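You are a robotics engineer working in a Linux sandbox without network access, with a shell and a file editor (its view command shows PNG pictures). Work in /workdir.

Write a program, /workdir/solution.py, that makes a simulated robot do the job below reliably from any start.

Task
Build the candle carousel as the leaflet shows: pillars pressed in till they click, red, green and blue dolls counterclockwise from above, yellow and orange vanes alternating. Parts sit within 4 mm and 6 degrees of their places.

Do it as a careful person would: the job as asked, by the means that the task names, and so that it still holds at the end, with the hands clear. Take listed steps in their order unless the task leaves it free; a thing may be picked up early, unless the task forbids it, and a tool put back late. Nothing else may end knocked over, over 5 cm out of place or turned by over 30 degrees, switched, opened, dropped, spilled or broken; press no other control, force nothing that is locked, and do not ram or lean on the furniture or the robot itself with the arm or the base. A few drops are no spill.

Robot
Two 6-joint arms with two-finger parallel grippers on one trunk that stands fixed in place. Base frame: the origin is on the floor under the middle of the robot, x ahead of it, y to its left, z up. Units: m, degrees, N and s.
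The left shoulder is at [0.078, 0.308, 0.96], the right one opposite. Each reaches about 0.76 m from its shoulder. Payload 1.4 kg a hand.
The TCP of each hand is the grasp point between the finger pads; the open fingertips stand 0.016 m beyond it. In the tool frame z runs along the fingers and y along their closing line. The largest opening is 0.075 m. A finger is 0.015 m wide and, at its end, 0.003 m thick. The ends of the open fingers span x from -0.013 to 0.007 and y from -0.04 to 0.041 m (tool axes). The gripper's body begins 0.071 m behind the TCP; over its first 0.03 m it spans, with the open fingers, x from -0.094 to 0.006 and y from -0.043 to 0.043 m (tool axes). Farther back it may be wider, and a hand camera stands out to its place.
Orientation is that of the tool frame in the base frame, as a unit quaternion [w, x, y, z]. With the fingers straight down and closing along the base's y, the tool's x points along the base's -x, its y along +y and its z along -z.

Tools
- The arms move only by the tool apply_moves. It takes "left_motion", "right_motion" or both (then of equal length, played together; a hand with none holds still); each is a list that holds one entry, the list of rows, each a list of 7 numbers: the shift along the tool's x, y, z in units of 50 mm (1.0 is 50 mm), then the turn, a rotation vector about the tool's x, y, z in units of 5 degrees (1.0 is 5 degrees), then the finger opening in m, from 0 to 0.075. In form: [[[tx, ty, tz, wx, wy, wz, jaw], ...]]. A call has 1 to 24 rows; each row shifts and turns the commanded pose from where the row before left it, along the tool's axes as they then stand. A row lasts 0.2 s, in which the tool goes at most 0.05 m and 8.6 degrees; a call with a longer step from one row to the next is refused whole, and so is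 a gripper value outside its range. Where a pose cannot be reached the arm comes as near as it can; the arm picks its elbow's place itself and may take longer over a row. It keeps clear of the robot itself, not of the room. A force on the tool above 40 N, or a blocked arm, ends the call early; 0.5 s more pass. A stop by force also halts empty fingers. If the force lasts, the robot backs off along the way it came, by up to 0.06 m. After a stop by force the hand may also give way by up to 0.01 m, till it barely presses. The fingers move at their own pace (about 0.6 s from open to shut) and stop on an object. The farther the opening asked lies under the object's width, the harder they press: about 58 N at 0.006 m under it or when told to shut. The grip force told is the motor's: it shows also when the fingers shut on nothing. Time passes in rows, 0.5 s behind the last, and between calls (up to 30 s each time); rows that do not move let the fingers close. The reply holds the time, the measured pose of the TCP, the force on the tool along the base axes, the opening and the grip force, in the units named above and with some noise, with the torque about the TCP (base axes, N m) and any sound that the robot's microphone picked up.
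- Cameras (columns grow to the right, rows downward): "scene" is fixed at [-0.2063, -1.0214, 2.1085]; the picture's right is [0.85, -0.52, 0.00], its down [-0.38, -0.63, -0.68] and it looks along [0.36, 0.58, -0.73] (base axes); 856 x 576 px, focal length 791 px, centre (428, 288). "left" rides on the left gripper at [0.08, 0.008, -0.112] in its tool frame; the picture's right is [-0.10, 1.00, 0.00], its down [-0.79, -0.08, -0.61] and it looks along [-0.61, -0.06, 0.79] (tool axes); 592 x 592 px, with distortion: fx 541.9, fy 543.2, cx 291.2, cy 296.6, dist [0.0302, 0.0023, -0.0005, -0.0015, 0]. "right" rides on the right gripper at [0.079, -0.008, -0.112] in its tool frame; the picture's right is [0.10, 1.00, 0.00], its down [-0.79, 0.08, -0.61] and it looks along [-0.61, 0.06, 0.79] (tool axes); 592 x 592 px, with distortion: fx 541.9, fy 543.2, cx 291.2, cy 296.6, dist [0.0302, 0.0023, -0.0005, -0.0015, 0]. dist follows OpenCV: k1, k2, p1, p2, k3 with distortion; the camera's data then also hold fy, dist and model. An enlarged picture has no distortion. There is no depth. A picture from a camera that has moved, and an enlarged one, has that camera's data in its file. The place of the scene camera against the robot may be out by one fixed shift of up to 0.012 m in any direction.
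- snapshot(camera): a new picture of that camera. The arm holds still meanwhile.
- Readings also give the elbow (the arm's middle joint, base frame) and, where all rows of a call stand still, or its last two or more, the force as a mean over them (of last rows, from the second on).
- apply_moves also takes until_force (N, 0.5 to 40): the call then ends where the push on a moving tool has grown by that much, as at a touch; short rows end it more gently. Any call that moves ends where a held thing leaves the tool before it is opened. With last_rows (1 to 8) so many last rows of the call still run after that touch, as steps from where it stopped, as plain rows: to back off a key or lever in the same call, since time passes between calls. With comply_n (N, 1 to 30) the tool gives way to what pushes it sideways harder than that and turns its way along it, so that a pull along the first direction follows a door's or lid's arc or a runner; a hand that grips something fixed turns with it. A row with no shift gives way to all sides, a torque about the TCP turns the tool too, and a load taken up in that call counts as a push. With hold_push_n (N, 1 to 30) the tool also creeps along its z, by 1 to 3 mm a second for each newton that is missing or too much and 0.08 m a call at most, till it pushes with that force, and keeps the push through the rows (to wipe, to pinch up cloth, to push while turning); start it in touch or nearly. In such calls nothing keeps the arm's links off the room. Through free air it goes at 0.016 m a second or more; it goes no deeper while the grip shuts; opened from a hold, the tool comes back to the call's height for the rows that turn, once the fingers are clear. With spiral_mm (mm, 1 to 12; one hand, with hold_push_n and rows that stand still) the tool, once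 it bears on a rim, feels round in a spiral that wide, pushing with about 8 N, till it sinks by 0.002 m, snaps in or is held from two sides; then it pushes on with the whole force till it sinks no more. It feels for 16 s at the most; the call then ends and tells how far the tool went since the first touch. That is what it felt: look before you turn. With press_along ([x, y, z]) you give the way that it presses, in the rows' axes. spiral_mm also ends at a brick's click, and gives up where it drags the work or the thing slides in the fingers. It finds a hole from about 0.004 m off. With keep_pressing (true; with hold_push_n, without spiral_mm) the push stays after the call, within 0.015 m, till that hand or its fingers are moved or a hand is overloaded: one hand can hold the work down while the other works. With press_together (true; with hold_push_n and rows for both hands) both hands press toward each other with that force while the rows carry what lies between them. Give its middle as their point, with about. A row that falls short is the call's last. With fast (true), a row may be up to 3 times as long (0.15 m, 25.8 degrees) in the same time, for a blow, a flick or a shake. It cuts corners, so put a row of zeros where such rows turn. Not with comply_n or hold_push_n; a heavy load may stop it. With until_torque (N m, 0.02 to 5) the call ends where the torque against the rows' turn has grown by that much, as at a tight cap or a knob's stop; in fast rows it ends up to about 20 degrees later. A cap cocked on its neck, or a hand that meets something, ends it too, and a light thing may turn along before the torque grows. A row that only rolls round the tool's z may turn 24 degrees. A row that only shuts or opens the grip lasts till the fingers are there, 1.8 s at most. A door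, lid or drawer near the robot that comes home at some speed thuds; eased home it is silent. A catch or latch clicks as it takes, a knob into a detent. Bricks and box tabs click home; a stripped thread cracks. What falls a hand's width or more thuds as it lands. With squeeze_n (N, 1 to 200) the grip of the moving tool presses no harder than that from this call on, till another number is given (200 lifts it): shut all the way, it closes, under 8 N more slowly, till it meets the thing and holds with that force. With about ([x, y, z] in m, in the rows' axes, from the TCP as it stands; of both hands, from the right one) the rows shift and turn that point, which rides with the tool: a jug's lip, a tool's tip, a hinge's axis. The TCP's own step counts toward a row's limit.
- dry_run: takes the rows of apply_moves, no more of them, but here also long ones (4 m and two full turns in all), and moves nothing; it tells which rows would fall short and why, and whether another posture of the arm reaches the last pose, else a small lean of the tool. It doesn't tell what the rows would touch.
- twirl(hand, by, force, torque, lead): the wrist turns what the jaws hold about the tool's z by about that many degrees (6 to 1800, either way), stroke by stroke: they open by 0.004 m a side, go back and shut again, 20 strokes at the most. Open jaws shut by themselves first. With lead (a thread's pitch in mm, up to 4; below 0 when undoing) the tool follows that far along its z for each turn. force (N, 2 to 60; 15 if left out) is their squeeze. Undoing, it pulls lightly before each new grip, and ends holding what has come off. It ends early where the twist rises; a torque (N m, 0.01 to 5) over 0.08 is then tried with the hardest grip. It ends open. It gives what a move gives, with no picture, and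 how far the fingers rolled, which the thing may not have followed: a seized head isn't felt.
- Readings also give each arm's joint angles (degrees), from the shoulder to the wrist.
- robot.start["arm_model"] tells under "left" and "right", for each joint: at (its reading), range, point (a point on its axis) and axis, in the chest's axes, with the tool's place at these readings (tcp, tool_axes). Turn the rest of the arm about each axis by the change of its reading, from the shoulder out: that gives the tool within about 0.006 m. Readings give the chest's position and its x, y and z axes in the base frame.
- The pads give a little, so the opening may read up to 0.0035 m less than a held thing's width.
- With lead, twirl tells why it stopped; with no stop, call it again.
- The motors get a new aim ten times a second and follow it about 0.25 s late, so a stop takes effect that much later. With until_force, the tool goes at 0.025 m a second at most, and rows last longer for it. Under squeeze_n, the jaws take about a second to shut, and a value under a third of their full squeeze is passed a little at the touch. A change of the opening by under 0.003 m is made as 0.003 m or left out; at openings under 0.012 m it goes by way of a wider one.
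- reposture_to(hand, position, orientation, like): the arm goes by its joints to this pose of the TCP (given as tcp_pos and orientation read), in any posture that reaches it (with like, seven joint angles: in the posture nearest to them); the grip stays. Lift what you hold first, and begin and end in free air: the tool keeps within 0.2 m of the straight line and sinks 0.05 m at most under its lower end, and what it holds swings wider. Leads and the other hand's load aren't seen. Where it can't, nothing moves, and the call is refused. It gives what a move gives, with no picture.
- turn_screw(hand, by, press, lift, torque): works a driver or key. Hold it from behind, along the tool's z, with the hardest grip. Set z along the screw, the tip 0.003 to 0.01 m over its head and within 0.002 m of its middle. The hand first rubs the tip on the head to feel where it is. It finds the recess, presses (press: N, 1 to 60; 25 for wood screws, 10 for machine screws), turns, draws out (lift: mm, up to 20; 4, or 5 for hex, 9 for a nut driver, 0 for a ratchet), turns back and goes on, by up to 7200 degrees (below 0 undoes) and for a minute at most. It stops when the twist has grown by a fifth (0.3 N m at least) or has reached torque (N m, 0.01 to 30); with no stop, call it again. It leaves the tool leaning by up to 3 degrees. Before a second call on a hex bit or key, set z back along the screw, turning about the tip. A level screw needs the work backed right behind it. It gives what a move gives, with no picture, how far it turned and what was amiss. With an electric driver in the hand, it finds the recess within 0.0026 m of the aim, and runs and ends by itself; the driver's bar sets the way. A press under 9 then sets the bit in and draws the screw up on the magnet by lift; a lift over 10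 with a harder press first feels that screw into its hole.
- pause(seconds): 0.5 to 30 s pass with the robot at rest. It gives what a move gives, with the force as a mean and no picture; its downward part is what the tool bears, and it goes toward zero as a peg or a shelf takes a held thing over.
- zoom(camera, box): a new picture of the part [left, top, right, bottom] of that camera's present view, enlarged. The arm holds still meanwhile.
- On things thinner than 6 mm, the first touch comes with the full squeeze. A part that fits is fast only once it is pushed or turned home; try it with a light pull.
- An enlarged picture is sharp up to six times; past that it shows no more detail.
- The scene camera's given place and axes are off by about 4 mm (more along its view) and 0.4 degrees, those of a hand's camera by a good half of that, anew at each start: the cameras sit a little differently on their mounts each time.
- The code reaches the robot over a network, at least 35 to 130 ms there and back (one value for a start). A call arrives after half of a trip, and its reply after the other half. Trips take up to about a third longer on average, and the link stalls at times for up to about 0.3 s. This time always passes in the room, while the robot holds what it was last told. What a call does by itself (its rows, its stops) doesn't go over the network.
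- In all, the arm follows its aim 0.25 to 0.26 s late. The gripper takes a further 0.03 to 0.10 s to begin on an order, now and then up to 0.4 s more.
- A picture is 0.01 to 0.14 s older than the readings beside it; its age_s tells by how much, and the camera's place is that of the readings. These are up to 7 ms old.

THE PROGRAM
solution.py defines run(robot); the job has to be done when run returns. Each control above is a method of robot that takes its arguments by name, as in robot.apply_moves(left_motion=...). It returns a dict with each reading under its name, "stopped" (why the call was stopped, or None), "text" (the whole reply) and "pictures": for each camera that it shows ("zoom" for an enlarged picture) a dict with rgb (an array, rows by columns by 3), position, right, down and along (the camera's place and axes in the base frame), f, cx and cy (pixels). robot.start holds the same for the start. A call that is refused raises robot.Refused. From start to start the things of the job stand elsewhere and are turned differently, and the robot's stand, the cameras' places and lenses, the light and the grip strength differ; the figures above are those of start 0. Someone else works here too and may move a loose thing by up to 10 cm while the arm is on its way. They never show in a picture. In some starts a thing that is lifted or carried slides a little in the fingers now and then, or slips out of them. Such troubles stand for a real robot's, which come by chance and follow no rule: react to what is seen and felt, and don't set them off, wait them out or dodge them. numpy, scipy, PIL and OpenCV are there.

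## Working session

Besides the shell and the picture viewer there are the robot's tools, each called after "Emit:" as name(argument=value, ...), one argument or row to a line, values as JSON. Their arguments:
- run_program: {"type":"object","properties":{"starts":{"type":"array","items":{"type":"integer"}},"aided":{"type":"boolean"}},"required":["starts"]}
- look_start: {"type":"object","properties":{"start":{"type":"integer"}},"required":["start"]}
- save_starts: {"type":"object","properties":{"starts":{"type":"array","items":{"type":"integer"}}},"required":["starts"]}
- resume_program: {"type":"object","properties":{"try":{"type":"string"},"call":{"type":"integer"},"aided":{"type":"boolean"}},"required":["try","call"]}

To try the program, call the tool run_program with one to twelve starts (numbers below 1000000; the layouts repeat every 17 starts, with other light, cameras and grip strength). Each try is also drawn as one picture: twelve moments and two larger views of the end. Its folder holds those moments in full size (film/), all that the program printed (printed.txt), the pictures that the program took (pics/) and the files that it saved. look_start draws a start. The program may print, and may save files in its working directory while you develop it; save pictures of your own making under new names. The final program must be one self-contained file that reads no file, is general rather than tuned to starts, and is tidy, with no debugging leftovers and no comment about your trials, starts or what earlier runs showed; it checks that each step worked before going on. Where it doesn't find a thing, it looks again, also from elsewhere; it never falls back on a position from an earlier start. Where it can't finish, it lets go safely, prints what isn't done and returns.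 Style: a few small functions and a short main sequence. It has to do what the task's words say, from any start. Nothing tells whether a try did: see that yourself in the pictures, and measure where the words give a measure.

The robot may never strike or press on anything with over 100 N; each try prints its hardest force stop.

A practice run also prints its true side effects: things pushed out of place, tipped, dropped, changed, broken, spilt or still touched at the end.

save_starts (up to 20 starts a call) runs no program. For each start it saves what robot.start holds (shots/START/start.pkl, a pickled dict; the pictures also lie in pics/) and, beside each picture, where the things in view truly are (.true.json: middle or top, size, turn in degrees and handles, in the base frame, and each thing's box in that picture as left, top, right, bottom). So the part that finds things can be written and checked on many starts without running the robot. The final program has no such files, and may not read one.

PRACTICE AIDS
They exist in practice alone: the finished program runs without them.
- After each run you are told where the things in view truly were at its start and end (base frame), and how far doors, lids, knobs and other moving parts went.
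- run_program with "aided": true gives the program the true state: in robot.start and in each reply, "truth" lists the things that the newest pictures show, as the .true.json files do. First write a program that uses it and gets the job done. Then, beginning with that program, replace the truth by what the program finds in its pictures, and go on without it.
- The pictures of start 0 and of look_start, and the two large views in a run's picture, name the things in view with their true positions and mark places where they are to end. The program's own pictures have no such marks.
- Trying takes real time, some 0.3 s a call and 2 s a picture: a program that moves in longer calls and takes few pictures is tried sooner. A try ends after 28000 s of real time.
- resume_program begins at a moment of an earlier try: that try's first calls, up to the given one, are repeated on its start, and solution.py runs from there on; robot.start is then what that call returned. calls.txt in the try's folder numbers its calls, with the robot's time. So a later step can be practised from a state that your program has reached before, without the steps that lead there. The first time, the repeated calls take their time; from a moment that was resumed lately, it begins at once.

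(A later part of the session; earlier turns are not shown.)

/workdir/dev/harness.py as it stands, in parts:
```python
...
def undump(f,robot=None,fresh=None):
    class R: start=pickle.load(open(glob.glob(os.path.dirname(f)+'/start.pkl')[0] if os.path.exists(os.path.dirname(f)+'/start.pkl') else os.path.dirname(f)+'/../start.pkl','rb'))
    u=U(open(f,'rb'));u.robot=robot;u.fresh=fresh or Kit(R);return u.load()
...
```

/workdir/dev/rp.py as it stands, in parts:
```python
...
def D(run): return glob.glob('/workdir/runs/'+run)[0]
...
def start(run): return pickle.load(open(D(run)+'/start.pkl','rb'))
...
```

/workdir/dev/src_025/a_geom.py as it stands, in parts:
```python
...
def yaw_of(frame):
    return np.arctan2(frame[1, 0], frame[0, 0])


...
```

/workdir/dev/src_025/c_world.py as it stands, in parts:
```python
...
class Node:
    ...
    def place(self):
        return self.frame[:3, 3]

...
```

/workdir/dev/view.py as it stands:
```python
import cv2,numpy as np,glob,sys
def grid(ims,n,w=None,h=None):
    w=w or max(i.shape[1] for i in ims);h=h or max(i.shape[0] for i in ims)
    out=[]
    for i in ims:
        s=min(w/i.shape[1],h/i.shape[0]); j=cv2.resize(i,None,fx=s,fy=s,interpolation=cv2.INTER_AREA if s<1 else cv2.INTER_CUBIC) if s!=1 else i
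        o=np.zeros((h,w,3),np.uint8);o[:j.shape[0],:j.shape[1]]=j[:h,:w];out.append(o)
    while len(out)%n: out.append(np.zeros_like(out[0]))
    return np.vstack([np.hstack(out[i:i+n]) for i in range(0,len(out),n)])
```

```bash
cd /workdir; cat src/h_main.py; cat dev/sol_steps.py dev/harness.py dev/rp.py dev/brief.py dev/ov.py
```

```text
# ---------------------------------------------------------------- the leaflet's steps

def bearing(seat):
    """In which direction a seat lies from its owner's middle."""
    return np.arctan2(*(seat.frame[:3, 3] - seat.owner.place)[1::-1])


def renumber(thing, period, yaw):
    """Counts the like seats of a round thing from the one that lies nearest to this direction (degrees)."""
    off = yaw_of(thing.frame) - yaw * DEG
    thing.correct(np.r_[np.zeros(5), wrap(off, period * DEG) - off])


def begin(kit):
    for arm in kit.arms:
        arm.glide(lookout(arm, *arm.place[:2]), step=0.03)
    survey(kit)
    for rank, index in enumerate(kit.tints.argsort()):
        kit.vanes[index].name = "orange vane" if rank < 3 else "yellow vane"
    log('NOTE tints', kit.tints.round())


def place_base(kit):
    """Sets the base where the hands reach all its pockets: near the front edge, one pillar behind the other."""
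    renumber(kit.base, 180, 0)
    frames = [shifted(pose(WORK_SPOT), [0, y * MM, 0]) for y in range(-20, 41, 5)]
    steer(kit, kit.base, GRIPS["base"], roomiest(kit, kit.base, frames, pose(WORK_SPOT)))


def fit_turntable(kit):
    install(kit, [kit.turntable], Seat(kit.base, spot(0, 0, BASE_TOP + 0.3), slack=0.7, play=spread(0.7, 0.2, 0.3, 2)))


def fit_doll(kit):
    """Red, green and blue have their seats counterclockwise; the turntable is turned to bring each within reach."""
    doll = handiest(kit, [doll for doll in kit.dolls if not doll.built_in])
    angle = 120 * kit.dolls.index(doll)
    if kit.turntable.family() == [kit.turntable]:
        renumber(kit.turntable, 120, 145 - angle)
    seat = Seat(kit.turntable, spot(0, 0, 0, angle) @ spot(DOLL_SPAN, 0, DISC_TOP - 5))
    beyond = wrap(bearing(seat) - 150 * DEG)
    if abs(beyond) > 70 * DEG:
        steer(kit, kit.turntable, GRIPS["turntable"], kit.turntable.frame @ pose(turn=UP * (np.sign(beyond) * 45 * DEG - beyond)))
    install(kit, [doll], seat)


def fit_pillar(kit, side):
    install(kit, kit.pillars, Seat(kit.base, spot(side * PILLAR_SPAN, 0, BASE_TOP), slack=0.7, clicks=True))


def fit_light(kit, angle):
    install(kit, kit.lights, Seat(kit.base, spot(0, 0, 0, angle) @ spot(LIGHT_SPAN, 0, BASE_TOP - 5), slack=0.35))


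def fit_far_light(kit):
    """Only the left hand reaches the far left pocket, so the right one passes it a tea light by way of the near one."""
    if not kit.left.held and not any(light.parent is kit.base for light in kit.lights):
        fit_light(kit, 135)
    for light in kit.lights:
        light.built_in = False
    fit_light(kit, 45)


def fit_bridge(kit):
    """Where no hand can take the bridge across its middle, the fingers first rake it nearer and askew."""
    bridge, seat = kit.bridge, Seat(kit.base, spot(0, 0, BASE_TOP + PILLAR_TOP - 0.6), 180, 0.4, guide=kit.turntable, free=15.4)
    for _ in range(4):
        if bridge.parent or bridge.place[0] < 0.52 or choose_grasp(kit, [bridge], seat):
            break
        renumber(bridge, 180, -90)
        nearer = min(bridge.place[0] / MM - 40, 580)
        frames = [spot(nearer - x, y, TABLE / MM, yaw) for x in (0, 20) for y in range(250, 311, 20) for yaw in (-68, -112)]
        stroke(kit, bridge, BRIDGE_HOOK, roomiest(kit, bridge, frames, bridge.frame))
    install(kit, [bridge], seat)


def fit_hub(kit):
    install(kit, [kit.hub], Seat(kit.turntable, spot(0, 0, SHAFT_TOP), play=spread(0.7, 0.4, 0.8, 1.5)))
    for thing in [kit.turntable] + kit.dolls:
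        thing.found = False  # from now on they turn along unseen
    renumber(kit.hub, 60, 45)


def fit_vane(kit, number):
    """Puts a vane into the slot that faces the right hand's way, and by it turns the next slot there."""
    seat = Seat(kit.hub, spot(0, 0, 0, 60 * number) @ spot(SLOT_SPAN, 0, HUB_TOP), 360, 0.25)
    handles = [vane.local @ GRIPS["vane"].sites[0] for vane in kit.vanes if vane.built_in]
    if not handles:
        renumber(kit.hub, 60, 45)
    elif abs(wrap(bearing(seat) - 45 * DEG)) > 35 * DEG:
        steer(kit, kit.hub, Grip(7.5, 12.9, 6, 0, 25, handles), kit.hub.frame @ pose(turn=UP * wrap(55 * DEG - bearing(seat))))
    arm, vane = fetch(kit, [vane for vane in kit.vanes if vane.name.startswith(("yellow", "orange")[number % 2])], seat)
    put_in(arm, vane, seat)
    if number < 5:
        drag(arm, kit.hub, way_of(kit.hub, kit.hub.frame @ pose(turn=-UP * bearing(seat)))[1:])
    leave(arm, vane, seat)
    vane.rest = seat.local @ pose([0.3 * MM, 0, 0.6 * MM], [0, 2.3 * DEG, 0])  # the blade's weight tips it within its play


STEPS = [("finding the parts", begin), ("the base", place_base), ("the turntable", fit_turntable),
         ("doll 1", fit_doll), ("doll 2", fit_doll), ("doll 3", fit_doll),
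         ("the near pillar", fit_pillar, -1), ("the far pillar", fit_pillar, 1), ("tea light 1", fit_far_light),
         ("tea light 2", fit_light, 315), ("tea light 3", fit_light, 135), ("tea light 4", fit_light, 225),
         ("the bridge", fit_bridge), ("the hub", fit_hub), *(("vane %d" % (k + 1), fit_vane, k) for k in range(6))]


# ---------------------------------------------------------------- when things go wrong

def withdraw(arm):
    """Takes a hand straight out of a tight place, and then out of the way."""
    if arm.held and arm.gap < grip_of(arm.held).width - 6 * MM:
        arm.held.lose()
        arm.held = None
    if not arm.held and arm.jaw == 0:
        arm.set_jaw(arm.gap + 0.006)
    if clearance(arm, arm.true[None], obstacles(arm), hand_shapes(arm))[0] < 4 * MM:
        out = shifted(arm.frame, UP * (grip_of(arm.held).depth + 0.005)) if arm.held else arm.frame @ BACK
        if arm.posture(out)[1]:
            arm.glide(out, force=0)
    park(arm)


def recover(kit):
    """After a step has failed: frees the hands, and looks for whatever is no longer where it was."""
    for arm in kit.arms:
        withdraw(arm)
    if kit.missing():
        survey(kit)
    pocket_free = not all(light.parent for light in kit.lights)
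    if kit.turntable.built_in and pocket_free and np.linalg.norm(kit.base.place - WORK_SPOT) > 0.055:
        place_base(kit)


def persist(kit, step, *details, tries=6):
    """Does a step, and after a failure does it again. Gives the last trouble, or None once it has worked."""
    for attempt in range(tries):
        try:
            if attempt:
                recover(kit)
            return step(kit, *details)
        except (Failed, kit.left.robot.Refused, ValueError) as trouble:
            log('TROUBLE', type(trouble).__name__, trouble)
            last = str(trouble)
    return last


def clear_hands(kit):
    """Sets what a hand still holds back where it was taken, and takes both hands away from the work."""
    for arm in kit.arms:
        if arm.held:
            travel(arm, shifted(arm.source[0], UP * (grip_of(arm.held).depth + HOVER)))
            if not put_back(arm):
                raise Failed("the %s does not go back" % arm.held.name)
        withdraw(arm)


def run(robot):
    kit = Kit(robot)
    for done, (_, *step) in enumerate(STEPS):
        trouble = persist(kit, *step)
        if trouble:
            print("Stopped: %s. Not done: %s." % (trouble, ", ".join(name for name, *_ in STEPS[done:])))
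            break
    else:
        print("The carousel is built.")
    trouble = persist(kit, clear_hands, tries=3)
    if trouble:
        print("The hands are not clear: %s." % trouble)
import sys,os
sys.path.insert(0,'/workdir/dev')
import harness,core
from core import *
from harness import log,trace
for n in 'travel reach grab pick let_go steer line_up wriggle press_home put_in leave drag put_back stroke recover survey'.split(): trace(n)
harness.S.cap=2300
def do(k,x):
    t=core.persist(k,*x)
    if t: raise Failed(t)
def steps(k):
    return [lambda x=x:do(k,x[1:]) for x in core.STEPS+[('',core.clear_hands)]]
def run(robot):
    harness.run(robot,steps)
"""dev only: logging, checkpoints"""
import sys,os,pickle,glob,time,json,traceback,functools
os.environ['OPENBLAS_NUM_THREADS']='1'
import numpy as np,cv2
cv2.setNumThreads(1)
import core
from core import *
np.set_printoptions(precision=1,suppress=True,linewidth=200)
S=type('S',(),dict(calls=0,t=0.,truth={},pics=0,f=None,kit=None,depth=0,rec=[],t0=time.time(),view=None))
def log(*a,side=None,data=None):
    if data is not None:
        with open('data.pkl','ab') as f: pickle.dump((S.calls,a[0].strip(),side,data),f)
    if str(a[0]).strip()=='C': return
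    if S.f is None: S.f=open('log.txt','a',buffering=1)
    print('%4d %6.1f '%(S.calls,S.t)+' '*S.depth+' '.join(str(x) for x in a),file=S.f)
core.log=log
class Stop(BaseException): pass
S.cap=9999
class Proxy:
    def __init__(s,r): s.r,s.start,s.Refused=r,r.start,r.Refused
    def __getattr__(s,n):
        def call(**k):
            flush()
            if S.t>S.cap: raise Stop()
            r=getattr(s.r,n)(**k);S.calls+=1;S.t=r.get('time',S.t);S.last=r
            if r.get('pictures'): S.pics+=1
            if r.get('truth'): S.truth=r['truth']
            if r.get('stopped') or 'out of reach' in r['text']: log('STOPPED',r['stopped'] or 'out of reach')
            snd=[l for l in r.get('text','').split('\n') if 'sound' in l.lower() or 'heard' in l.lower()]
            if snd: log('SOUND',snd)
            with open('rec.pkl','ab') as f: pickle.dump((S.calls,n,k,{a:b for a,b in r.items() if a!='pictures'}),f)
            return r
        return call
def things():
    t=S.truth
    return t['things'] if isinstance(t,dict) and 'things' in t else t
def overlay(v,s=1.5):
    im=cv2.resize((v.rgb[...,::-1]*255).astype(np.uint8),None,fx=s,fy=s,interpolation=cv2.INTER_CUBIC)
    for t in v.world.things:
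        if t.found and t.name not in('palm','camera'):
            X,n,c,w=v.outline(t)
            for a,b in zip(((v.project(X)+.5)*s-.5)[::2],w[::2]): cv2.circle(im,(int(a[0]*8),int(a[1]*8)),6,(255,255,0) if b==1 else (255,0,255),-1,cv2.LINE_AA,3)
    return im
def flush():
    if S.view is not None:
        v,n=S.view;S.view=None
        if v.fits: log('  fits',' '.join(v.fits))
        if S.draw:
            os.makedirs('ov',exist_ok=True);im=overlay(v);cv2.putText(im,str(n),(8,30),0,1,(255,255,255),2);cv2.imwrite('ov/%04d.jpg'%n,im,[1,88])
S.draw=True
_view=Arm.view
def view(s,point=None):
    v=_view(s,point);v.fits=[];S.view=(v,S.calls)
    os.makedirs('st',exist_ok=True);dump(S.kit,'st/%04d.pkl'%S.calls,small=True)
    return v
Arm.view=view
_fit=View.fit
def fit(s,t,least=.5,*a,**k):
    p=t.place.copy();r=_fit(s,t,least,*a,**k)
    if hasattr(s,'fits') and least>.3 : s.fits.append('%s:%s'%(t.name.replace(' ','')[:6],'-' if r is None else '%.2f'%r))
    return r
View.fit=fit
class P(pickle.Pickler):
    def persistent_id(s,o):
        if isinstance(o,Proxy): return 'robot'
        if o is s.kit.left.lens or o is s.kit.right.lens: return 'lens'+('left' if o is s.kit.left.lens else 'right')
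        if isinstance(o,Shape): return 'shape'+str([t.shape for t in s.kit.world.things].index(o))
class U(pickle.Unpickler):
    def persistent_load(s,i): return s.robot if i=='robot' else getattr(s.fresh,i[4:]).lens if i.startswith('lens') else s.fresh.world.things[int(i[5:])].shape
def dump(kit,f,small=False):
    for a in kit.arms: a.reply={k:v for k,v in a.reply.items() if k!='pictures'}
    with open(f,'wb') as h: p=P(h);p.kit=kit;p.dump(kit)
def undump(f,robot=None,fresh=None):
    class R: start=pickle.load(open(glob.glob(os.path.dirname(f)+'/start.pkl')[0] if os.path.exists(os.path.dirname(f)+'/start.pkl') else os.path.dirname(f)+'/../start.pkl','rb'))
    u=U(open(f,'rb'));u.robot=robot;u.fresh=fresh or Kit(R);return u.load()
def key(r): return json.dumps([round(r['time'],1)]+[np.round(r[h+'_tcp_pos'],4).tolist() for h in('left','right')])
def checkpoint(kit,k):
    flush();S.proxy.pause(seconds=.5)
    f=os.path.abspath('ck_%02d.pkl'%k);dump(kit,f)
    with open('/workdir/dev/ck.txt','a') as h: h.write(json.dumps([key(S.last),f,k,S.calls])+'\n')
    log('CHECKPOINT',k,'real %.0f cpu %.0f pics %d'%(time.time()-S.t0,time.process_time(),S.pics))
def trace(name,post=None):
    fn=getattr(core,name)
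    @functools.wraps(fn)
    def w(*a,**k):
        log(name,*[x.name if isinstance(x,Thing) else x.side for x in a if isinstance(x,(Thing,Arm))]);S.depth+=1
        try: r=fn(*a,**k)
        except Failed as e: log('FAILED',e);raise
        finally: S.depth-=1
        if post: log(' ->',post(r,*a,**k))
        return r
    setattr(core,name,w)
def run(robot,steps,stop=99):
    S.proxy=robot=Proxy(robot);first=0
    if robot.start['time']>0:
        r=robot.start;v=lambda k:np.hstack(json.loads(k))
        c=sorted(((np.abs(v(a[0])-v(key(r)))*np.r_[.002,np.ones(6)]).max(),-i,a) for i,a in enumerate(map(json.loads,open('/workdir/dev/ck.txt'))))[0]
        assert c[0]<.003,c
        _,f,first,S.calls=c[2];kit=undump(f,robot);S.t=r['time']
        os.system('cp %s/start.pkl .'%os.path.dirname(f));log('RESUMED',f)
    else:
        pickle.dump(robot.start,open('start.pkl','wb'));kit=Kit(robot)
    S.kit=kit
    try:
        for k,step in list(enumerate(steps(kit)))[first:stop]:
            step();checkpoint(kit,k+1)
        print('ok t=%.0f'%S.t)
    except Failed as e: print('FAILED step',k,e);log('GAVE UP',e)
    except Stop: print('cap at step',k);log('GAVE UP cap')
    except Exception: log(traceback.format_exc());print(traceback.format_exc()[-300:])
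    flush();dump(kit,'end.pkl')
from harness import *
import harness
from view import grid
harness.log=core.log=lambda *a,**k:None
def D(run): return glob.glob('/workdir/runs/'+run)[0]
@functools.cache
def recs(run):
    o=[]
    with open(D(run)+'/rec.pkl','rb') as f:
        while True:
            try: o.append(pickle.load(f))
            except EOFError: return o
def pic(run,n):
    N=[r[0] for r in recs(run) if r[1] in('snapshot','zoom')];f=sorted(glob.glob(D(run)+'/pics/*.png'),key=lambda f:int(f.split('/')[-1].split('_')[0]))[N.index(n)-len(N)][:-4];p=json.load(open(f+'.json'));p['rgb']=cv2.imread(f+'.png')[...,::-1];return p,[r[2]['camera'] for r in recs(run) if r[0]==n][0]
def start(run): return pickle.load(open(D(run)+'/start.pkl','rb'))
def state(run,n):
    k=undump(D(run)+'/st/%04d.pkl'%n);p,h=pic(run,n);return k,View(p,getattr(k,h).camera)
def replay(run):
    class R: start=globals()['start'](run)
    kit=Kit(R);yield kit
    for n,name,k,r in recs(run):
        if name=='apply_moves': (kit.left if 'left_motion' in k else kit.right).read(r)
        elif name=='snapshot':
            a=getattr(kit,k['camera']);p,_=pic(run,n);a.moved_to(a.chain.inverse(a.camera_pose(p)@inv(a.mount),a.q)[0]);v=View(p,a.camera);v.fits=[];v.n=n;v.arm=a;yield v
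def alltruth(run):
    T={}
    for n,name,k,r in recs(run):
        for t in r.get('truth',[]): T[(t['name'],tuple(t['centre']))]=t
    return list(T.values())
def errs(kit,T):
    o=[]
    for t in kit.world.things:
        if t.found and t.name not in('finger','palm','camera','holder','rack'):
            nm=t.name.replace(' doll',' c');C=[x for x in T if nm in x['name']]
            p=t.place if nm!='vane' else carry(t.frame,np.array([.0395,0,0]))
            if C:
                x=min(C,key=lambda x:np.linalg.norm((x['centre']-p)[:2]));e=(p-x['centre'])[:2]*1e3
                o.append('%s %.0f,%.0f'%(t.name[:4],*e)+('/%.0f'%wrap(yaw_of(t.frame)/DEG-x['yaw'],{'hub':60}.get(nm,180)) if nm in('base','hub','bridge') else ''))
    return ' '.join(o)
"""brief.py run [from call] : one line per step"""
import sys,glob,re
for d in sorted(glob.glob('/workdir/runs/'+sys.argv[1]+'*')):
    print('==',d.split('/')[-1]);o=[];h=0;t0=None
    for l in open(d+'/log.txt'):
        m=re.match(r'\s*(\d+)\s+([\d.]+)\s+(.*)',l)
        if not m: last=l.rstrip()[:160];last and last[0]!=' ' and print(last);continue
        n,t,x=int(m[1]),float(m[2]),re.sub(r'\s+',' ',m[3]).replace('[ ','[').replace(' ]',']')
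        if len(sys.argv)>2 and n<int(sys.argv[2]): continue
        w=x.split(' ')[0]
        if t0 is None: t0=t
        if w=='hover': h+=1
        elif w=='dipped': o.append('h%d'%h);h=0
        elif w=='seen': o.append(x[5:].split(']')[0]+']')
        elif w=='pick': o.append(x[5]+' '+x.split(' ',2)[2])
        elif w in('wriggle','steer'): o.append(w.upper()[:3])
        elif w=='left': o.append('togo '+re.sub(r'(\.\d)\d+',r'\1',x[11:]))
        elif w=='pressed': o.append('p'+x[8:10]+x[11])
        elif w in('sits','SOUND','STOPPED','GAVE','RESUMED','gap','TROUBLE','Traceback','NOTE'): o.append(('@%d '%n if w in('TROUBLE','SOUND','STOPPED') else '')+x[:100])
        elif w=='CHECKPOINT': print(' ck%s@%d %.0fs:'%(x.split()[1],n,t-t0),' '.join(o));o=[];t0=t
    if o: print(' end@%d:'%n,' '.join(o))
# ov.py run [calls...] -> /tmp/v/a.png
from view import *
d=glob.glob('../runs/'+sys.argv[1])[0];F=sorted(glob.glob(d+'/ov/*.jpg'))
if len(sys.argv)>2:
    w=set()
    for a in sys.argv[2].split(','):
        a=a.split('-');w|=set(range(int(a[0]),int(a[-1])+1))
    F=[f for f in F if int(f[-8:-4]) in w]
n=int(sys.argv[3]) if len(sys.argv)>3 else 4
s=int(sys.argv[4]) if len(sys.argv)>4 else 1600//n
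cv2.imwrite('/tmp/v/a.png',grid([cv2.imread(f) for f in F],n,s,s))
```

```bash
cd /workdir/dev; python3 brief.py 025_start246 | cut -c1-900; awk '$1>=283 && $1<=352' ../runs/025_start246/log.txt | cut -c1-220
```

```text
== 025_start246
 ck1@15 26s: NOTE tints [79. -151. -117. -132. 105. 95.]
 ck2@32 35s: STE togo [-11.5 -41.3 -0.] 89.5 gap 9.0 togo [0.5 -4.1 -0.] 2.1
 ck3@86 84s: l turntable gap 9.2 h9 [-0.3 0.8 12.1] [0.1 0.4 -0.] sits [-0.1 -0.5 -0.1] [0.2 -0. 0.]
 ck4@129 66s: l blue doll gap 23.9 h6 [0.8 0.3 0.3] sits [-0.4 -0.4 -0.4] [-0.1 -0. -0.]
 ck5@182 90s: STE togo [0. -0. 0.] 49.7 gap 9.4 togo [0. -0. 0.] -0.1 l green doll gap 23.4 h5 [0. 0.6 -0.3] sits [-0.4 0.2 -0.3] [0.1 -0. 0.]
 ck6@226 86s: STE togo [0. 0. 0.] 117.2 gap 9.2 togo [0. 0. 0.] 0.5 l red doll gap 23.8 h2 [0. 0.5 0.3] sits [-0.1 0.6 -0.3] [0.1 0. -0.]
 ck7@261 55s: l pillar gap 16.9 h4 [0.2 0.1 3.8] p12F @256 SOUND ['heard: snap'] p20T sits [-0.1 -0.1 -0.] [0.3 -0.2 0.]
 ck8@293 52s: l pillar gap 16.9 h2 [-0.1 0.1 3.4] p12F @288 SOUND ['heard: snap'] p20T sits [-0.3 -0.1 -0.2] [0.1 0. -0.]
 ck9@379 177s: r tea light @298 TROUBLE Failed the tea light is not where it should be l tea light @316 TROUBLE Failed the tea light is not where it should be l tea light gap 36.7 @349 TROUBLE Failed the tea light is not where it should be h6 [-0.8 0.3 0.6] sits [-0. -0.6 0.3] [-0.1 -0.1 -0.]
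 ck10@468 151s: r tea light @383 TROUBLE Failed the tea light is not where it should be r tea light @399 TROUBLE Failed the tea light is not where it should be r tea light gap 36.7 h11 [-0.3 0.9 -0.] sits [-0.4 -0.2 0.3] [0. -0.2 0.]
 end@1654: r tea light gap 37.0 h5 [-0.3 -0.4 5.6] h1 [-0.3 -0.5 5.5] h1 [-0.3 -0.5 5.5] h3 [-0.3 -0.3 5.5] h1 [-0.4 -0.5 5.5] h3 [0.4 0.1 5.4] h2 [-0.1 -0.4 5.4] h8 [0.6 -0.7 5.4] h4 [0.1 -0.2 5.7] h5 [0. -0.6 5.4] h5 [0.2 -0.9 5.7] h9 [0.3 0. 5.5] @667 TROUBLE Failed the tea light did not go in h5 [-0.3 -0.2 5.1] h2 [-0.1 -0.2 5.2] h2 [-0.1 0.1 5.1] h3 [-0.1 0.1 5.2] h3 [-0.7 -0.2 5.1] h5 [0.4 0.3 5.1] h8 [-0.4 0.7 5.1] h8 [-0.3 0.4 5.2] h3 [0.1 0.1 5.2] h3 [-0.3 0.1 5.2] h1 [-0.5 0.2 5.2] h10 [-1.9 -0.1 5.3] @866 TROUBLE Failed the tea light did not go in h4 [-0. -0.6 5.9] h1 [0.2 -0.4 5.9] h5 [0. -0.1 5.9] h6 [0.1 -0.5 5.9] h2 [-0.6 -0.4 5.8] h4 [-0.5 -0.4 5.9] h4 [-0.8 -1.6 6.1] h2 [-0.8 -0. 5.9] h2 [-0.3 -0.2 6.] h6 [0.9 0.6 6.] h2 [-0.6 -0.3 5.9] h1 [-0.4 -0.3 5.9] @1023 TROUBLE Failed the tea light did not go in h3 [0.1 -0.5 6.] h1 [-0. -0.7 5.9] h4 [0.1 -0.1 5.9] h8 [0. -0.8 6.1
 283  480.9      hover [-0.4  3.1  8. ] crooked 0.3 turns [0.0, 0.83, 0.0, 0.07, -0.09, 0.0] [0.3 0.4]
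 283  480.9    fits turnta:0.71 bluedo:0.66 greend:0.68 base:0.77 pillar:0.82
 284  484.6        J [ -1 -15   0 -63 -10 -10] [0 1 0 0 0 0] 0
 284  484.6     dipped [ 0.2 -0.   2.6]
 285  484.6    fits bluedo:0.55 base:0.91 pillar:0.77
 286  484.6     seen [-0.1  0.1  3.4] [-0.8  0.2  0. ]
 286  484.6  press_home left pillar
 286  484.6     fits turnta:0.73 bluedo:0.66 greend:0.69 base:0.78 pillar:0.80
 287  487.3         J [ -3  35  39 -39 -12   0] [0 0 0 0 0 0] 12
 287  487.3      pressed 12 False [556.2  45.3 758. ]
 288  489.1   SOUND ['heard: snap']
 288  489.1         J [ -4  15  43 -30 -19   0] [0 0 0 0 0 0] 20
 288  489.1      pressed 20 True [554.6  45.6 754.5]
 288  489.1 leave left pillar
 288  489.1  let_go left
 290  493.9         J [-18 104  58 -67   5 -14] [ 1 -1  1  1  0  1] None
 291  493.9    fits turnta:0.83 bluedo:0.57 base:0.90 pillar:0.78
 292  493.9     sits [-0.3 -0.1 -0.2] [ 0.1  0.  -0. ]
 292  493.9   fits turnta:0.73 bluedo:0.66 greend:0.69 base:0.78 pillar:0.75
 293  496.1 CHECKPOINT 8 real 1070 cpu 87 pics 138
 293  496.1   plan (np.int64(1), np.int64(1), np.int64(23), np.int64(11)) 5.088204639230336
 293  496.1 pick right tea light
 293  496.1  reach right tea light
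 293  496.1   travel left
 294  503.9          J [  96 -189  109  -92  -15   82] [-1 -1  1  1 -1 -1] None
 295  505.5   travel right
 297  514.7          J [-16 -70 -66   6 -22 -69] [ 1  1 -1 -1  1  1] None
 298  514.7   FAILED the tea light is not where it should be
 298  514.7  FAILED the tea light is not where it should be
 298  514.7 TROUBLE Failed the tea light is not where it should be
 298  514.7 recover
 298  514.7  travel right
 298  514.7     fits tealig:0.10 tealig:0.10 tealig:0.10 tealig:0.10
 300  524.4         J [-16  14  57 -10 -18  14] [-1 -1  1  1 -1 -1] None
 301  526.0  survey
 301  526.0   travel left
 302  528.9          J [-17   1 -24  33 -19 -13] [ 1  1 -1  1  1  1] None
 303  528.9   travel left
 303  528.9      fits finger:0.76 base:0.84 turnta:0.73 pillar:0.71 pillar:0.79 reddol:0.77 greend:0.62 yellow:0.81 bluedo:0.61 tealig:0.35 tealig:0.37
 304  532.5          J [-22 -51  39  19  35 -12] [-1  1 -1  0  0  0] None
 305  532.5   travel left
 305  532.5      fits finger:0.79 bridge:0.94 base:0.87 holder:0.88 hub:0.92
 306  535.8          J [ 25 -32  -9  28  29  37] [-1 -1  1 -1  0  0] None
 307  535.8   travel right
 307  535.8      fits finger:0.79 holder:0.84 hub:0.89
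 308  539.4          J [  9 -20  54 -15  27  47] [ 1  1 -1  1  1  1] None
 309  539.4   travel right
 309  539.4      fits finger:0.79 base:0.35 turnta:0.19 pillar:0.44 pillar:0.12 greend:0.11 bluedo:0.23 tealig:0.10 tealig:0.03 tealig:0.56 tealig:0.59 tealig:0.32 tealig:0.22
 310  542.9          J [  6 109 -49  11  26 -13] [-1 -1  1 -1 -1  0] None
 311  542.9   travel right
 311  542.9      fits finger:0.76 tealig:0.65 tealig:0.64 tealig:- tealig:0.76 tealig:0.76
 312  546.0          J [ -9 -66  22 -32 -22  68] [-1 -1  1 -1  0  0] None
 313  546.0   plan (np.int64(0), np.int64(3), np.int64(28), np.int64(10)) 5.376469280343538
 313  546.0 pick left tea light
 313  546.0  reach left tea light
 313  546.0   travel left
 313  546.0      fits finger:0.77 rack:0.68 yellow:0.71 orange:0.77 orange:0.75 yellow:0.79 yellow:0.72 orange:0.75
 315  555.8          J [ -45   84 -226  113  -43  -83] [-1  1 -1 -1 -1 -1] None
 316  555.8   FAILED the tea light is not where it should be
 316  555.8  FAILED the tea light is not where it should be
 316  555.8 TROUBLE Failed the tea light is not where it should be
 316  555.8 recover
 316  555.8  travel left
 316  555.8     fits tealig:0.78 tealig:- tealig:- tealig:- tealig:-
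 318  562.9         J [  67  -21  101 -121   37   68] [-1 -1  1  1 -1 -1] None
 319  564.5  survey
 319  564.5   travel left
 320  567.5          J [-51  19 -45  77 -37 -43] [ 1  1 -1  1  1  1] None
 321  567.5   travel left
 321  567.5      fits finger:0.75 base:0.83 turnta:0.83 pillar:0.70 pillar:0.78 reddol:0.79 greend:0.65 yellow:0.82 bluedo:0.60 tealig:0.37 tealig:0.39 tealig:0.20
 322  570.9          J [-33 -68  34 -57  56   9] [-1  1 -1  0  0  0] None
 323  570.9   travel left
 323  570.9      fits finger:0.78 bridge:0.94 base:0.85 hub:0.92
 324  574.1          J [ 34 -56  34 -86 -21  -3] [-1 -1  1 -1  0  0] None
 325  574.1   travel right
 325  574.1      fits finger:0.78 holder:0.84 hub:0.90
 326  577.7          J [  22   43  -75   63  -60 -124] [ 1  1 -1  1  0  0] None
 327  577.7   travel right
 327  577.7      fits finger:0.77 base:0.38 turnta:0.19 pillar:0.13 tealig:0.11 pillar:0.58 greend:0.24 bluedo:0.31 tealig:0.25
 328  581.4          J [  0  95 -75  62  20   8] [-1 -1  1 -1  1  1] None
 329  581.4   travel right
 329  581.4      fits finger:0.75 tealig:0.69 tealig:0.67 tealig:0.77 tealig:0.72 tealig:0.72
 330  584.5          J [ 30 -61  36 -40 -18  -7] [-1 -1  1 -1  0  0] None
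 331  584.5   plan (np.int64(0), np.int64(0), np.int64(27), np.int64(9)) 7.284473164334383
 331  584.5 pick left tea light
 331  584.5  reach left tea light
 331  584.5   travel left
 331  584.5      fits finger:0.78 rack:0.68 orange:0.72 yellow:0.83 orange:0.75 yellow:0.80 yellow:0.76 orange:0.78 tealig:0.72 tealig:0.49
 333  594.8          J [-37  -6 -55  66  -6 -70] [-1  1 -1 -1 -1 -1] None
 334  594.8     fits tealig:0.75 tealig:0.73 tealig:0.74
 335  597.9         J [ -6  41 -95  44   1 -46] [ 0  1 -1  1  0  0] None
 336  597.9      miss [ -2.3   1.2 -25.6] [-0.1 -0.1  0.4] z 20.0
 336  597.9     fits tealig:0.76 tealig:0.73
 337  600.4         J [  6  25 -87  51  13 -24] [ 0  1 -1  1 -1  1] None
 338  600.4      miss [ -2.3   0.1 -12.2] [-0.1 -0.1  0.3] z 10.4
 338  600.4     fits tealig:0.66 tealig:0.71
 339  603.0         J [  1  24 -47  21   5 -11] [ 0  1 -1  1  0  1] None
 340  603.0      miss [ 0.  -0.1  0. ] [-0.   0.   0.1] z -0.0
 340  603.0  grab left tea light
 340  603.0     fits tealig:0.60
 341  605.5      gap 36.7
 342  607.3        J [  -6   60 -163  120   -8    0] [ 0 -1  0  1  0  0] 0
 343  609.1        J [ 11 191 -99  24  11   1] [ 0 -1  1  1  0  0] 0
 344  609.1 put_in left tea light
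 344  609.1  travel right
 344  609.1     fits tealig:0.28 tealig:0.28 tealig:0.31 tealig:0.40
 345  614.8         J [-25 -65  60 -41 -10  23] [ 1 -1  1 -1 -1 -1] None
 345  614.8  travel left
 347  624.4         J [  0  41  50 -65  66  -2] [ 1  1  1 -1  0  0] None
 347  624.4  line_up left tea light
 348  624.4     fits turnta:0.61 reddol:0.75 bluedo:0.55 base:0.72 tealig:0.12 tealig:0.12 tealig:0.16 tealig:0.22
 349  624.4   FAILED the tea light is not where it should be
 349  624.4  FAILED the tea light is not where it should be
 349  624.4 TROUBLE Failed the tea light is not where it should be
 349  624.4 recover
 349  624.4  travel left
 349  624.4     fits pillar:0.63 reddol:0.77 turnta:0.66 base:0.74 tealig:-
 351  632.8         J [  3 -67 118  -9 -15  14] [-1  1 -1  1 -1  1] None
 351  632.8 put_in left tea light
 351  632.8  travel right
 352  635.0         J [-18 116 -34  37 -28 -39] [-1  1 -1 -1  1  1] None
 352  635.0  travel left
```

```bash
cd /workdir/dev; cat > biasview.py <<'E'
from rp import *
run=sys.argv[1];F=sorted(glob.glob(D(run)+'/st/*.pkl'));lo,hi,step=map(int,sys.argv[2:5])
class R: start=start(run)
fresh=Kit(R)
for f in [f for f in F if lo<=int(f[-8:-4])<=hi][::step]:
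    k=undump(f,fresh=Kit(R));sd=np.sqrt(np.diag(k.world.cov))
    print(f[-8:-4],'base',k.base.place[:2]*1e3,'%.1f'%(yaw_of(k.base.frame)/DEG),*[(a.side[0],(a.bias.local/DEG).round(1).tolist(),(sd[a.bias.terms]/DEG).round(2).tolist(),((inv(a.mount)@a.camera.local)[:3,3]*1e3).round(1).tolist()) for a in k.arms])
E
python3 biasview.py 025_start246 0 420 8; python3 ov.py 025_start246 3-15,309,327 4 400
```

```text
0004 base [0. 0.] 0.0 ('l', [0.0, 0.0, 0.0, 0.0, 0.0, 0.0], [1.2, 1.5, 1.5, 2.0, 2.0, 2.0], [0.0, -0.0, 0.0]) ('r', [0.0, 0.0, 0.0, 0.0, 0.0, 0.0], [1.2, 1.5, 1.5, 2.0, 2.0, 2.0], [0.0, -0.0, 0.0])
0022 base [516.    6.8] -89.5 ('l', [4.0, 0.2, -0.4, 1.3, 0.4, 0.3], [0.45, 0.45, 0.63, 0.33, 0.19, 0.49], [2.3, -2.1, -1.3]) ('r', [-1.2, -2.0, 0.4, 2.7, -0.2, 2.0], [0.56, 0.81, 0.89, 0.65, 0.37, 0.91], [-0.2, 0.3, -1.1])
0046 base [468.5  18.5] -1.8 ('l', [5.0, 0.4, -0.6, 1.2, 0.4, 1.7], [0.32, 0.31, 0.43, 0.23, 0.16, 0.3], [2.4, -2.0, -1.3]) ('r', [-1.7, -2.1, 0.5, 2.9, -0.2, 2.1], [0.52, 0.81, 0.89, 0.65, 0.37, 0.91], [-0.2, 0.3, -1.1])
0060 base [472.8  26.9] -1.0 ('l', [4.2, 0.6, -0.9, 1.3, 0.4, 1.5], [0.27, 0.29, 0.41, 0.23, 0.15, 0.27], [2.5, -2.1, -1.2]) ('r', [-2.0, -3.4, 1.2, 3.0, 0.0, 0.8], [0.46, 0.72, 0.81, 0.57, 0.34, 0.78], [-0.3, 0.4, -1.3])
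0072 base [479.4  33.5] 0.1 ('l', [3.1, 0.9, -1.3, 1.5, 0.3, 1.2], [0.24, 0.28, 0.4, 0.22, 0.15, 0.25], [2.5, -2.0, -1.2]) ('r', [-2.8, -5.7, 3.6, 1.6, -0.5, -0.9], [0.41, 0.61, 0.6, 0.43, 0.28, 0.63], [-0.2, 0.4, -1.5])
0085 base [481.1  36.1] 0.5 ('l', [2.7, 1.1, -1.6, 1.5, 0.4, 1.3], [0.22, 0.27, 0.4, 0.22, 0.15, 0.24], [2.3, -2.0, -1.2]) ('r', [-2.7, -7.6, 5.3, 0.8, -0.4, -0.6], [0.38, 0.52, 0.47, 0.36, 0.25, 0.55], [-0.1, 0.5, -1.5])
0106 base [481.6  35.3] 0.6 ('l', [2.9, 1.0, -1.5, 1.5, 0.4, 1.4], [0.21, 0.24, 0.36, 0.2, 0.13, 0.21], [2.3, -2.0, -1.4]) ('r', [-2.7, -7.8, 5.5, 0.8, -0.4, -0.7], [0.37, 0.51, 0.45, 0.35, 0.25, 0.52], [-0.1, 0.5, -1.5])
0118 base [482.7  36.7] 0.9 ('l', [2.7, 0.9, -1.3, 1.4, 0.4, 1.4], [0.21, 0.23, 0.35, 0.2, 0.13, 0.2], [2.3, -1.9, -1.4]) ('r', [-2.9, -7.7, 5.5, 0.4, -0.4, -0.9], [0.34, 0.48, 0.42, 0.32, 0.22, 0.44], [-0.1, 0.6, -1.5])
0133 base [482.3  38.6] 0.5 ('l', [2.6, 0.8, -1.2, 1.4, 0.5, 1.4], [0.21, 0.22, 0.33, 0.19, 0.13, 0.2], [2.3, -1.8, -1.3]) ('r', [-2.9, -7.6, 5.3, 0.2, -0.3, -0.8], [0.32, 0.47, 0.4, 0.29, 0.21, 0.41], [-0.1, 0.5, -1.5])
0154 base [481.7  39.6] 0.9 ('l', [2.4, 0.8, -1.3, 1.6, 0.5, 1.6], [0.2, 0.21, 0.31, 0.19, 0.12, 0.18], [2.3, -2.0, -1.3]) ('r', [-2.9, -7.0, 4.9, 0.1, -0.2, -1.1], [0.31, 0.44, 0.38, 0.28, 0.21, 0.38], [-0.2, 0.5, -1.3])
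0170 base [482.5  38.2] 1.0 ('l', [2.4, 0.7, -1.1, 1.6, 0.5, 1.6], [0.2, 0.2, 0.3, 0.18, 0.12, 0.17], [2.3, -2.0, -1.2]) ('r', [-2.8, -7.2, 4.9, 0.1, -0.2, -1.1], [0.3, 0.43, 0.37, 0.27, 0.2, 0.37], [-0.2, 0.5, -1.3])
0184 base [483.2  38.9] 1.0 ('l', [2.4, 0.7, -1.1, 1.6, 0.5, 1.6], [0.2, 0.2, 0.3, 0.19, 0.12, 0.18], [2.3, -2.0, -1.2]) ('r', [-2.8, -7.2, 4.9, 0.2, -0.2, -1.1], [0.3, 0.43, 0.37, 0.26, 0.2, 0.36], [-0.1, 0.5, -1.3])
0206 base [482.6  40.6] 1.0 ('l', [2.2, 0.7, -1.1, 1.6, 0.6, 1.7], [0.2, 0.19, 0.29, 0.18, 0.12, 0.18], [2.3, -2.1, -1.2]) ('r', [-2.5, -6.8, 4.6, -0.1, -0.0, -0.9], [0.29, 0.41, 0.35, 0.26, 0.19, 0.34], [-0.1, 0.3, -1.4])
0221 base [483.5  39.6] 1.1 ('l', [2.2, 0.6, -1.0, 1.5, 0.6, 1.7], [0.19, 0.18, 0.28, 0.18, 0.12, 0.17], [2.3, -2.1, -1.2]) ('r', [-2.5, -6.8, 4.6, -0.0, -0.0, -0.9], [0.28, 0.41, 0.35, 0.25, 0.19, 0.33], [-0.1, 0.3, -1.3])
0241 base [482.9  40.8] 1.2 ('l', [2.2, 0.6, -1.0, 1.5, 0.6, 1.7], [0.2, 0.18, 0.26, 0.16, 0.11, 0.17], [2.3, -2.0, -1.3]) ('r', [-2.5, -6.9, 4.6, 0.0, -0.0, -0.9], [0.28, 0.4, 0.35, 0.25, 0.19, 0.33], [-0.1, 0.3, -1.3])
0253 base [482.5  41.8] 1.4 ('l', [2.1, 0.6, -0.9, 1.4, 0.6, 1.7], [0.19, 0.18, 0.26, 0.16, 0.11, 0.17], [2.3, -2.0, -1.3]) ('r', [-2.3, -6.9, 4.6, 0.0, 0.0, -0.8], [0.27, 0.4, 0.34, 0.24, 0.18, 0.32], [-0.1, 0.3, -1.3])
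0272 base [482.3  41.7] 1.3 ('l', [2.1, 0.6, -0.9, 1.4, 0.6, 1.8], [0.19, 0.17, 0.24, 0.15, 0.11, 0.17], [2.3, -2.0, -1.4]) ('r', [-2.3, -7.0, 4.6, 0.1, 0.0, -0.8], [0.27, 0.4, 0.34, 0.24, 0.18, 0.31], [-0.1, 0.3, -1.3])
0291 base [483.7  43. ] 1.4 ('l', [2.1, 0.5, -0.9, 1.5, 0.6, 1.8], [0.19, 0.17, 0.24, 0.15, 0.12, 0.17], [2.3, -2.0, -1.3]) ('r', [-2.3, -6.9, 4.6, 0.1, 0.0, -0.8], [0.27, 0.39, 0.33, 0.24, 0.18, 0.3], [-0.1, 0.3, -1.3])
0313 base [483.4  43.5] 1.6 ('l', [1.9, 0.5, -0.9, 1.4, 0.6, 1.8], [0.19, 0.18, 0.24, 0.15, 0.12, 0.16], [2.3, -2.0, -1.4]) ('r', [-2.2, -6.4, 4.4, -0.0, 0.1, -0.8], [0.26, 0.38, 0.33, 0.24, 0.19, 0.29], [-0.1, 0.3, -1.2])
0334 base [485.9  47. ] 2.1 ('l', [1.5, 0.5, -0.9, 1.5, 0.5, 1.8], [0.19, 0.19, 0.25, 0.17, 0.13, 0.17], [2.3, -2.0, -1.4]) ('r', [-1.5, -5.2, 3.8, -0.7, 0.2, -0.5], [0.23, 0.34, 0.31, 0.2, 0.16, 0.26], [-0.1, 0.3, -1.2])
0356 base [485.8  47.2] 1.9 ('l', [1.3, 0.5, -0.8, 1.4, 0.7, 1.7], [0.19, 0.18, 0.25, 0.18, 0.14, 0.17], [2.3, -2.1, -1.4]) ('r', [-1.5, -5.3, 3.8, -0.7, 0.3, -0.6], [0.23, 0.33, 0.3, 0.2, 0.16, 0.25], [-0.1, 0.3, -1.2])
0368 base [485.6  49.1] 2.0 ('l', [1.2, 0.5, -0.9, 1.5, 0.6, 1.7], [0.18, 0.17, 0.24, 0.17, 0.13, 0.16], [2.3, -2.1, -1.4]) ('r', [-1.4, -5.3, 3.6, -0.6, 0.3, -0.6], [0.22, 0.33, 0.3, 0.2, 0.15, 0.24], [-0.1, 0.3, -1.2])
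0387 base [485.8  50.1] 2.0 ('l', [1.2, 0.5, -0.8, 1.4, 0.7, 1.7], [0.18, 0.18, 0.25, 0.17, 0.14, 0.17], [2.3, -2.1, -1.4]) ('r', [-1.4, -5.3, 3.5, -0.6, 0.3, -0.5], [0.23, 0.33, 0.3, 0.2, 0.16, 0.25], [-0.1, 0.3, -1.2])
0406 base [487.4  51.1] 2.4 ('l', [0.9, 0.5, -0.9, 1.4, 0.7, 1.7], [0.17, 0.18, 0.24, 0.16, 0.12, 0.16], [2.3, -2.1, -1.4]) ('r', [-0.9, -4.3, 3.0, -1.0, 0.4, -0.4], [0.22, 0.31, 0.29, 0.2, 0.16, 0.24], [-0.1, 0.3, -1.3])
```

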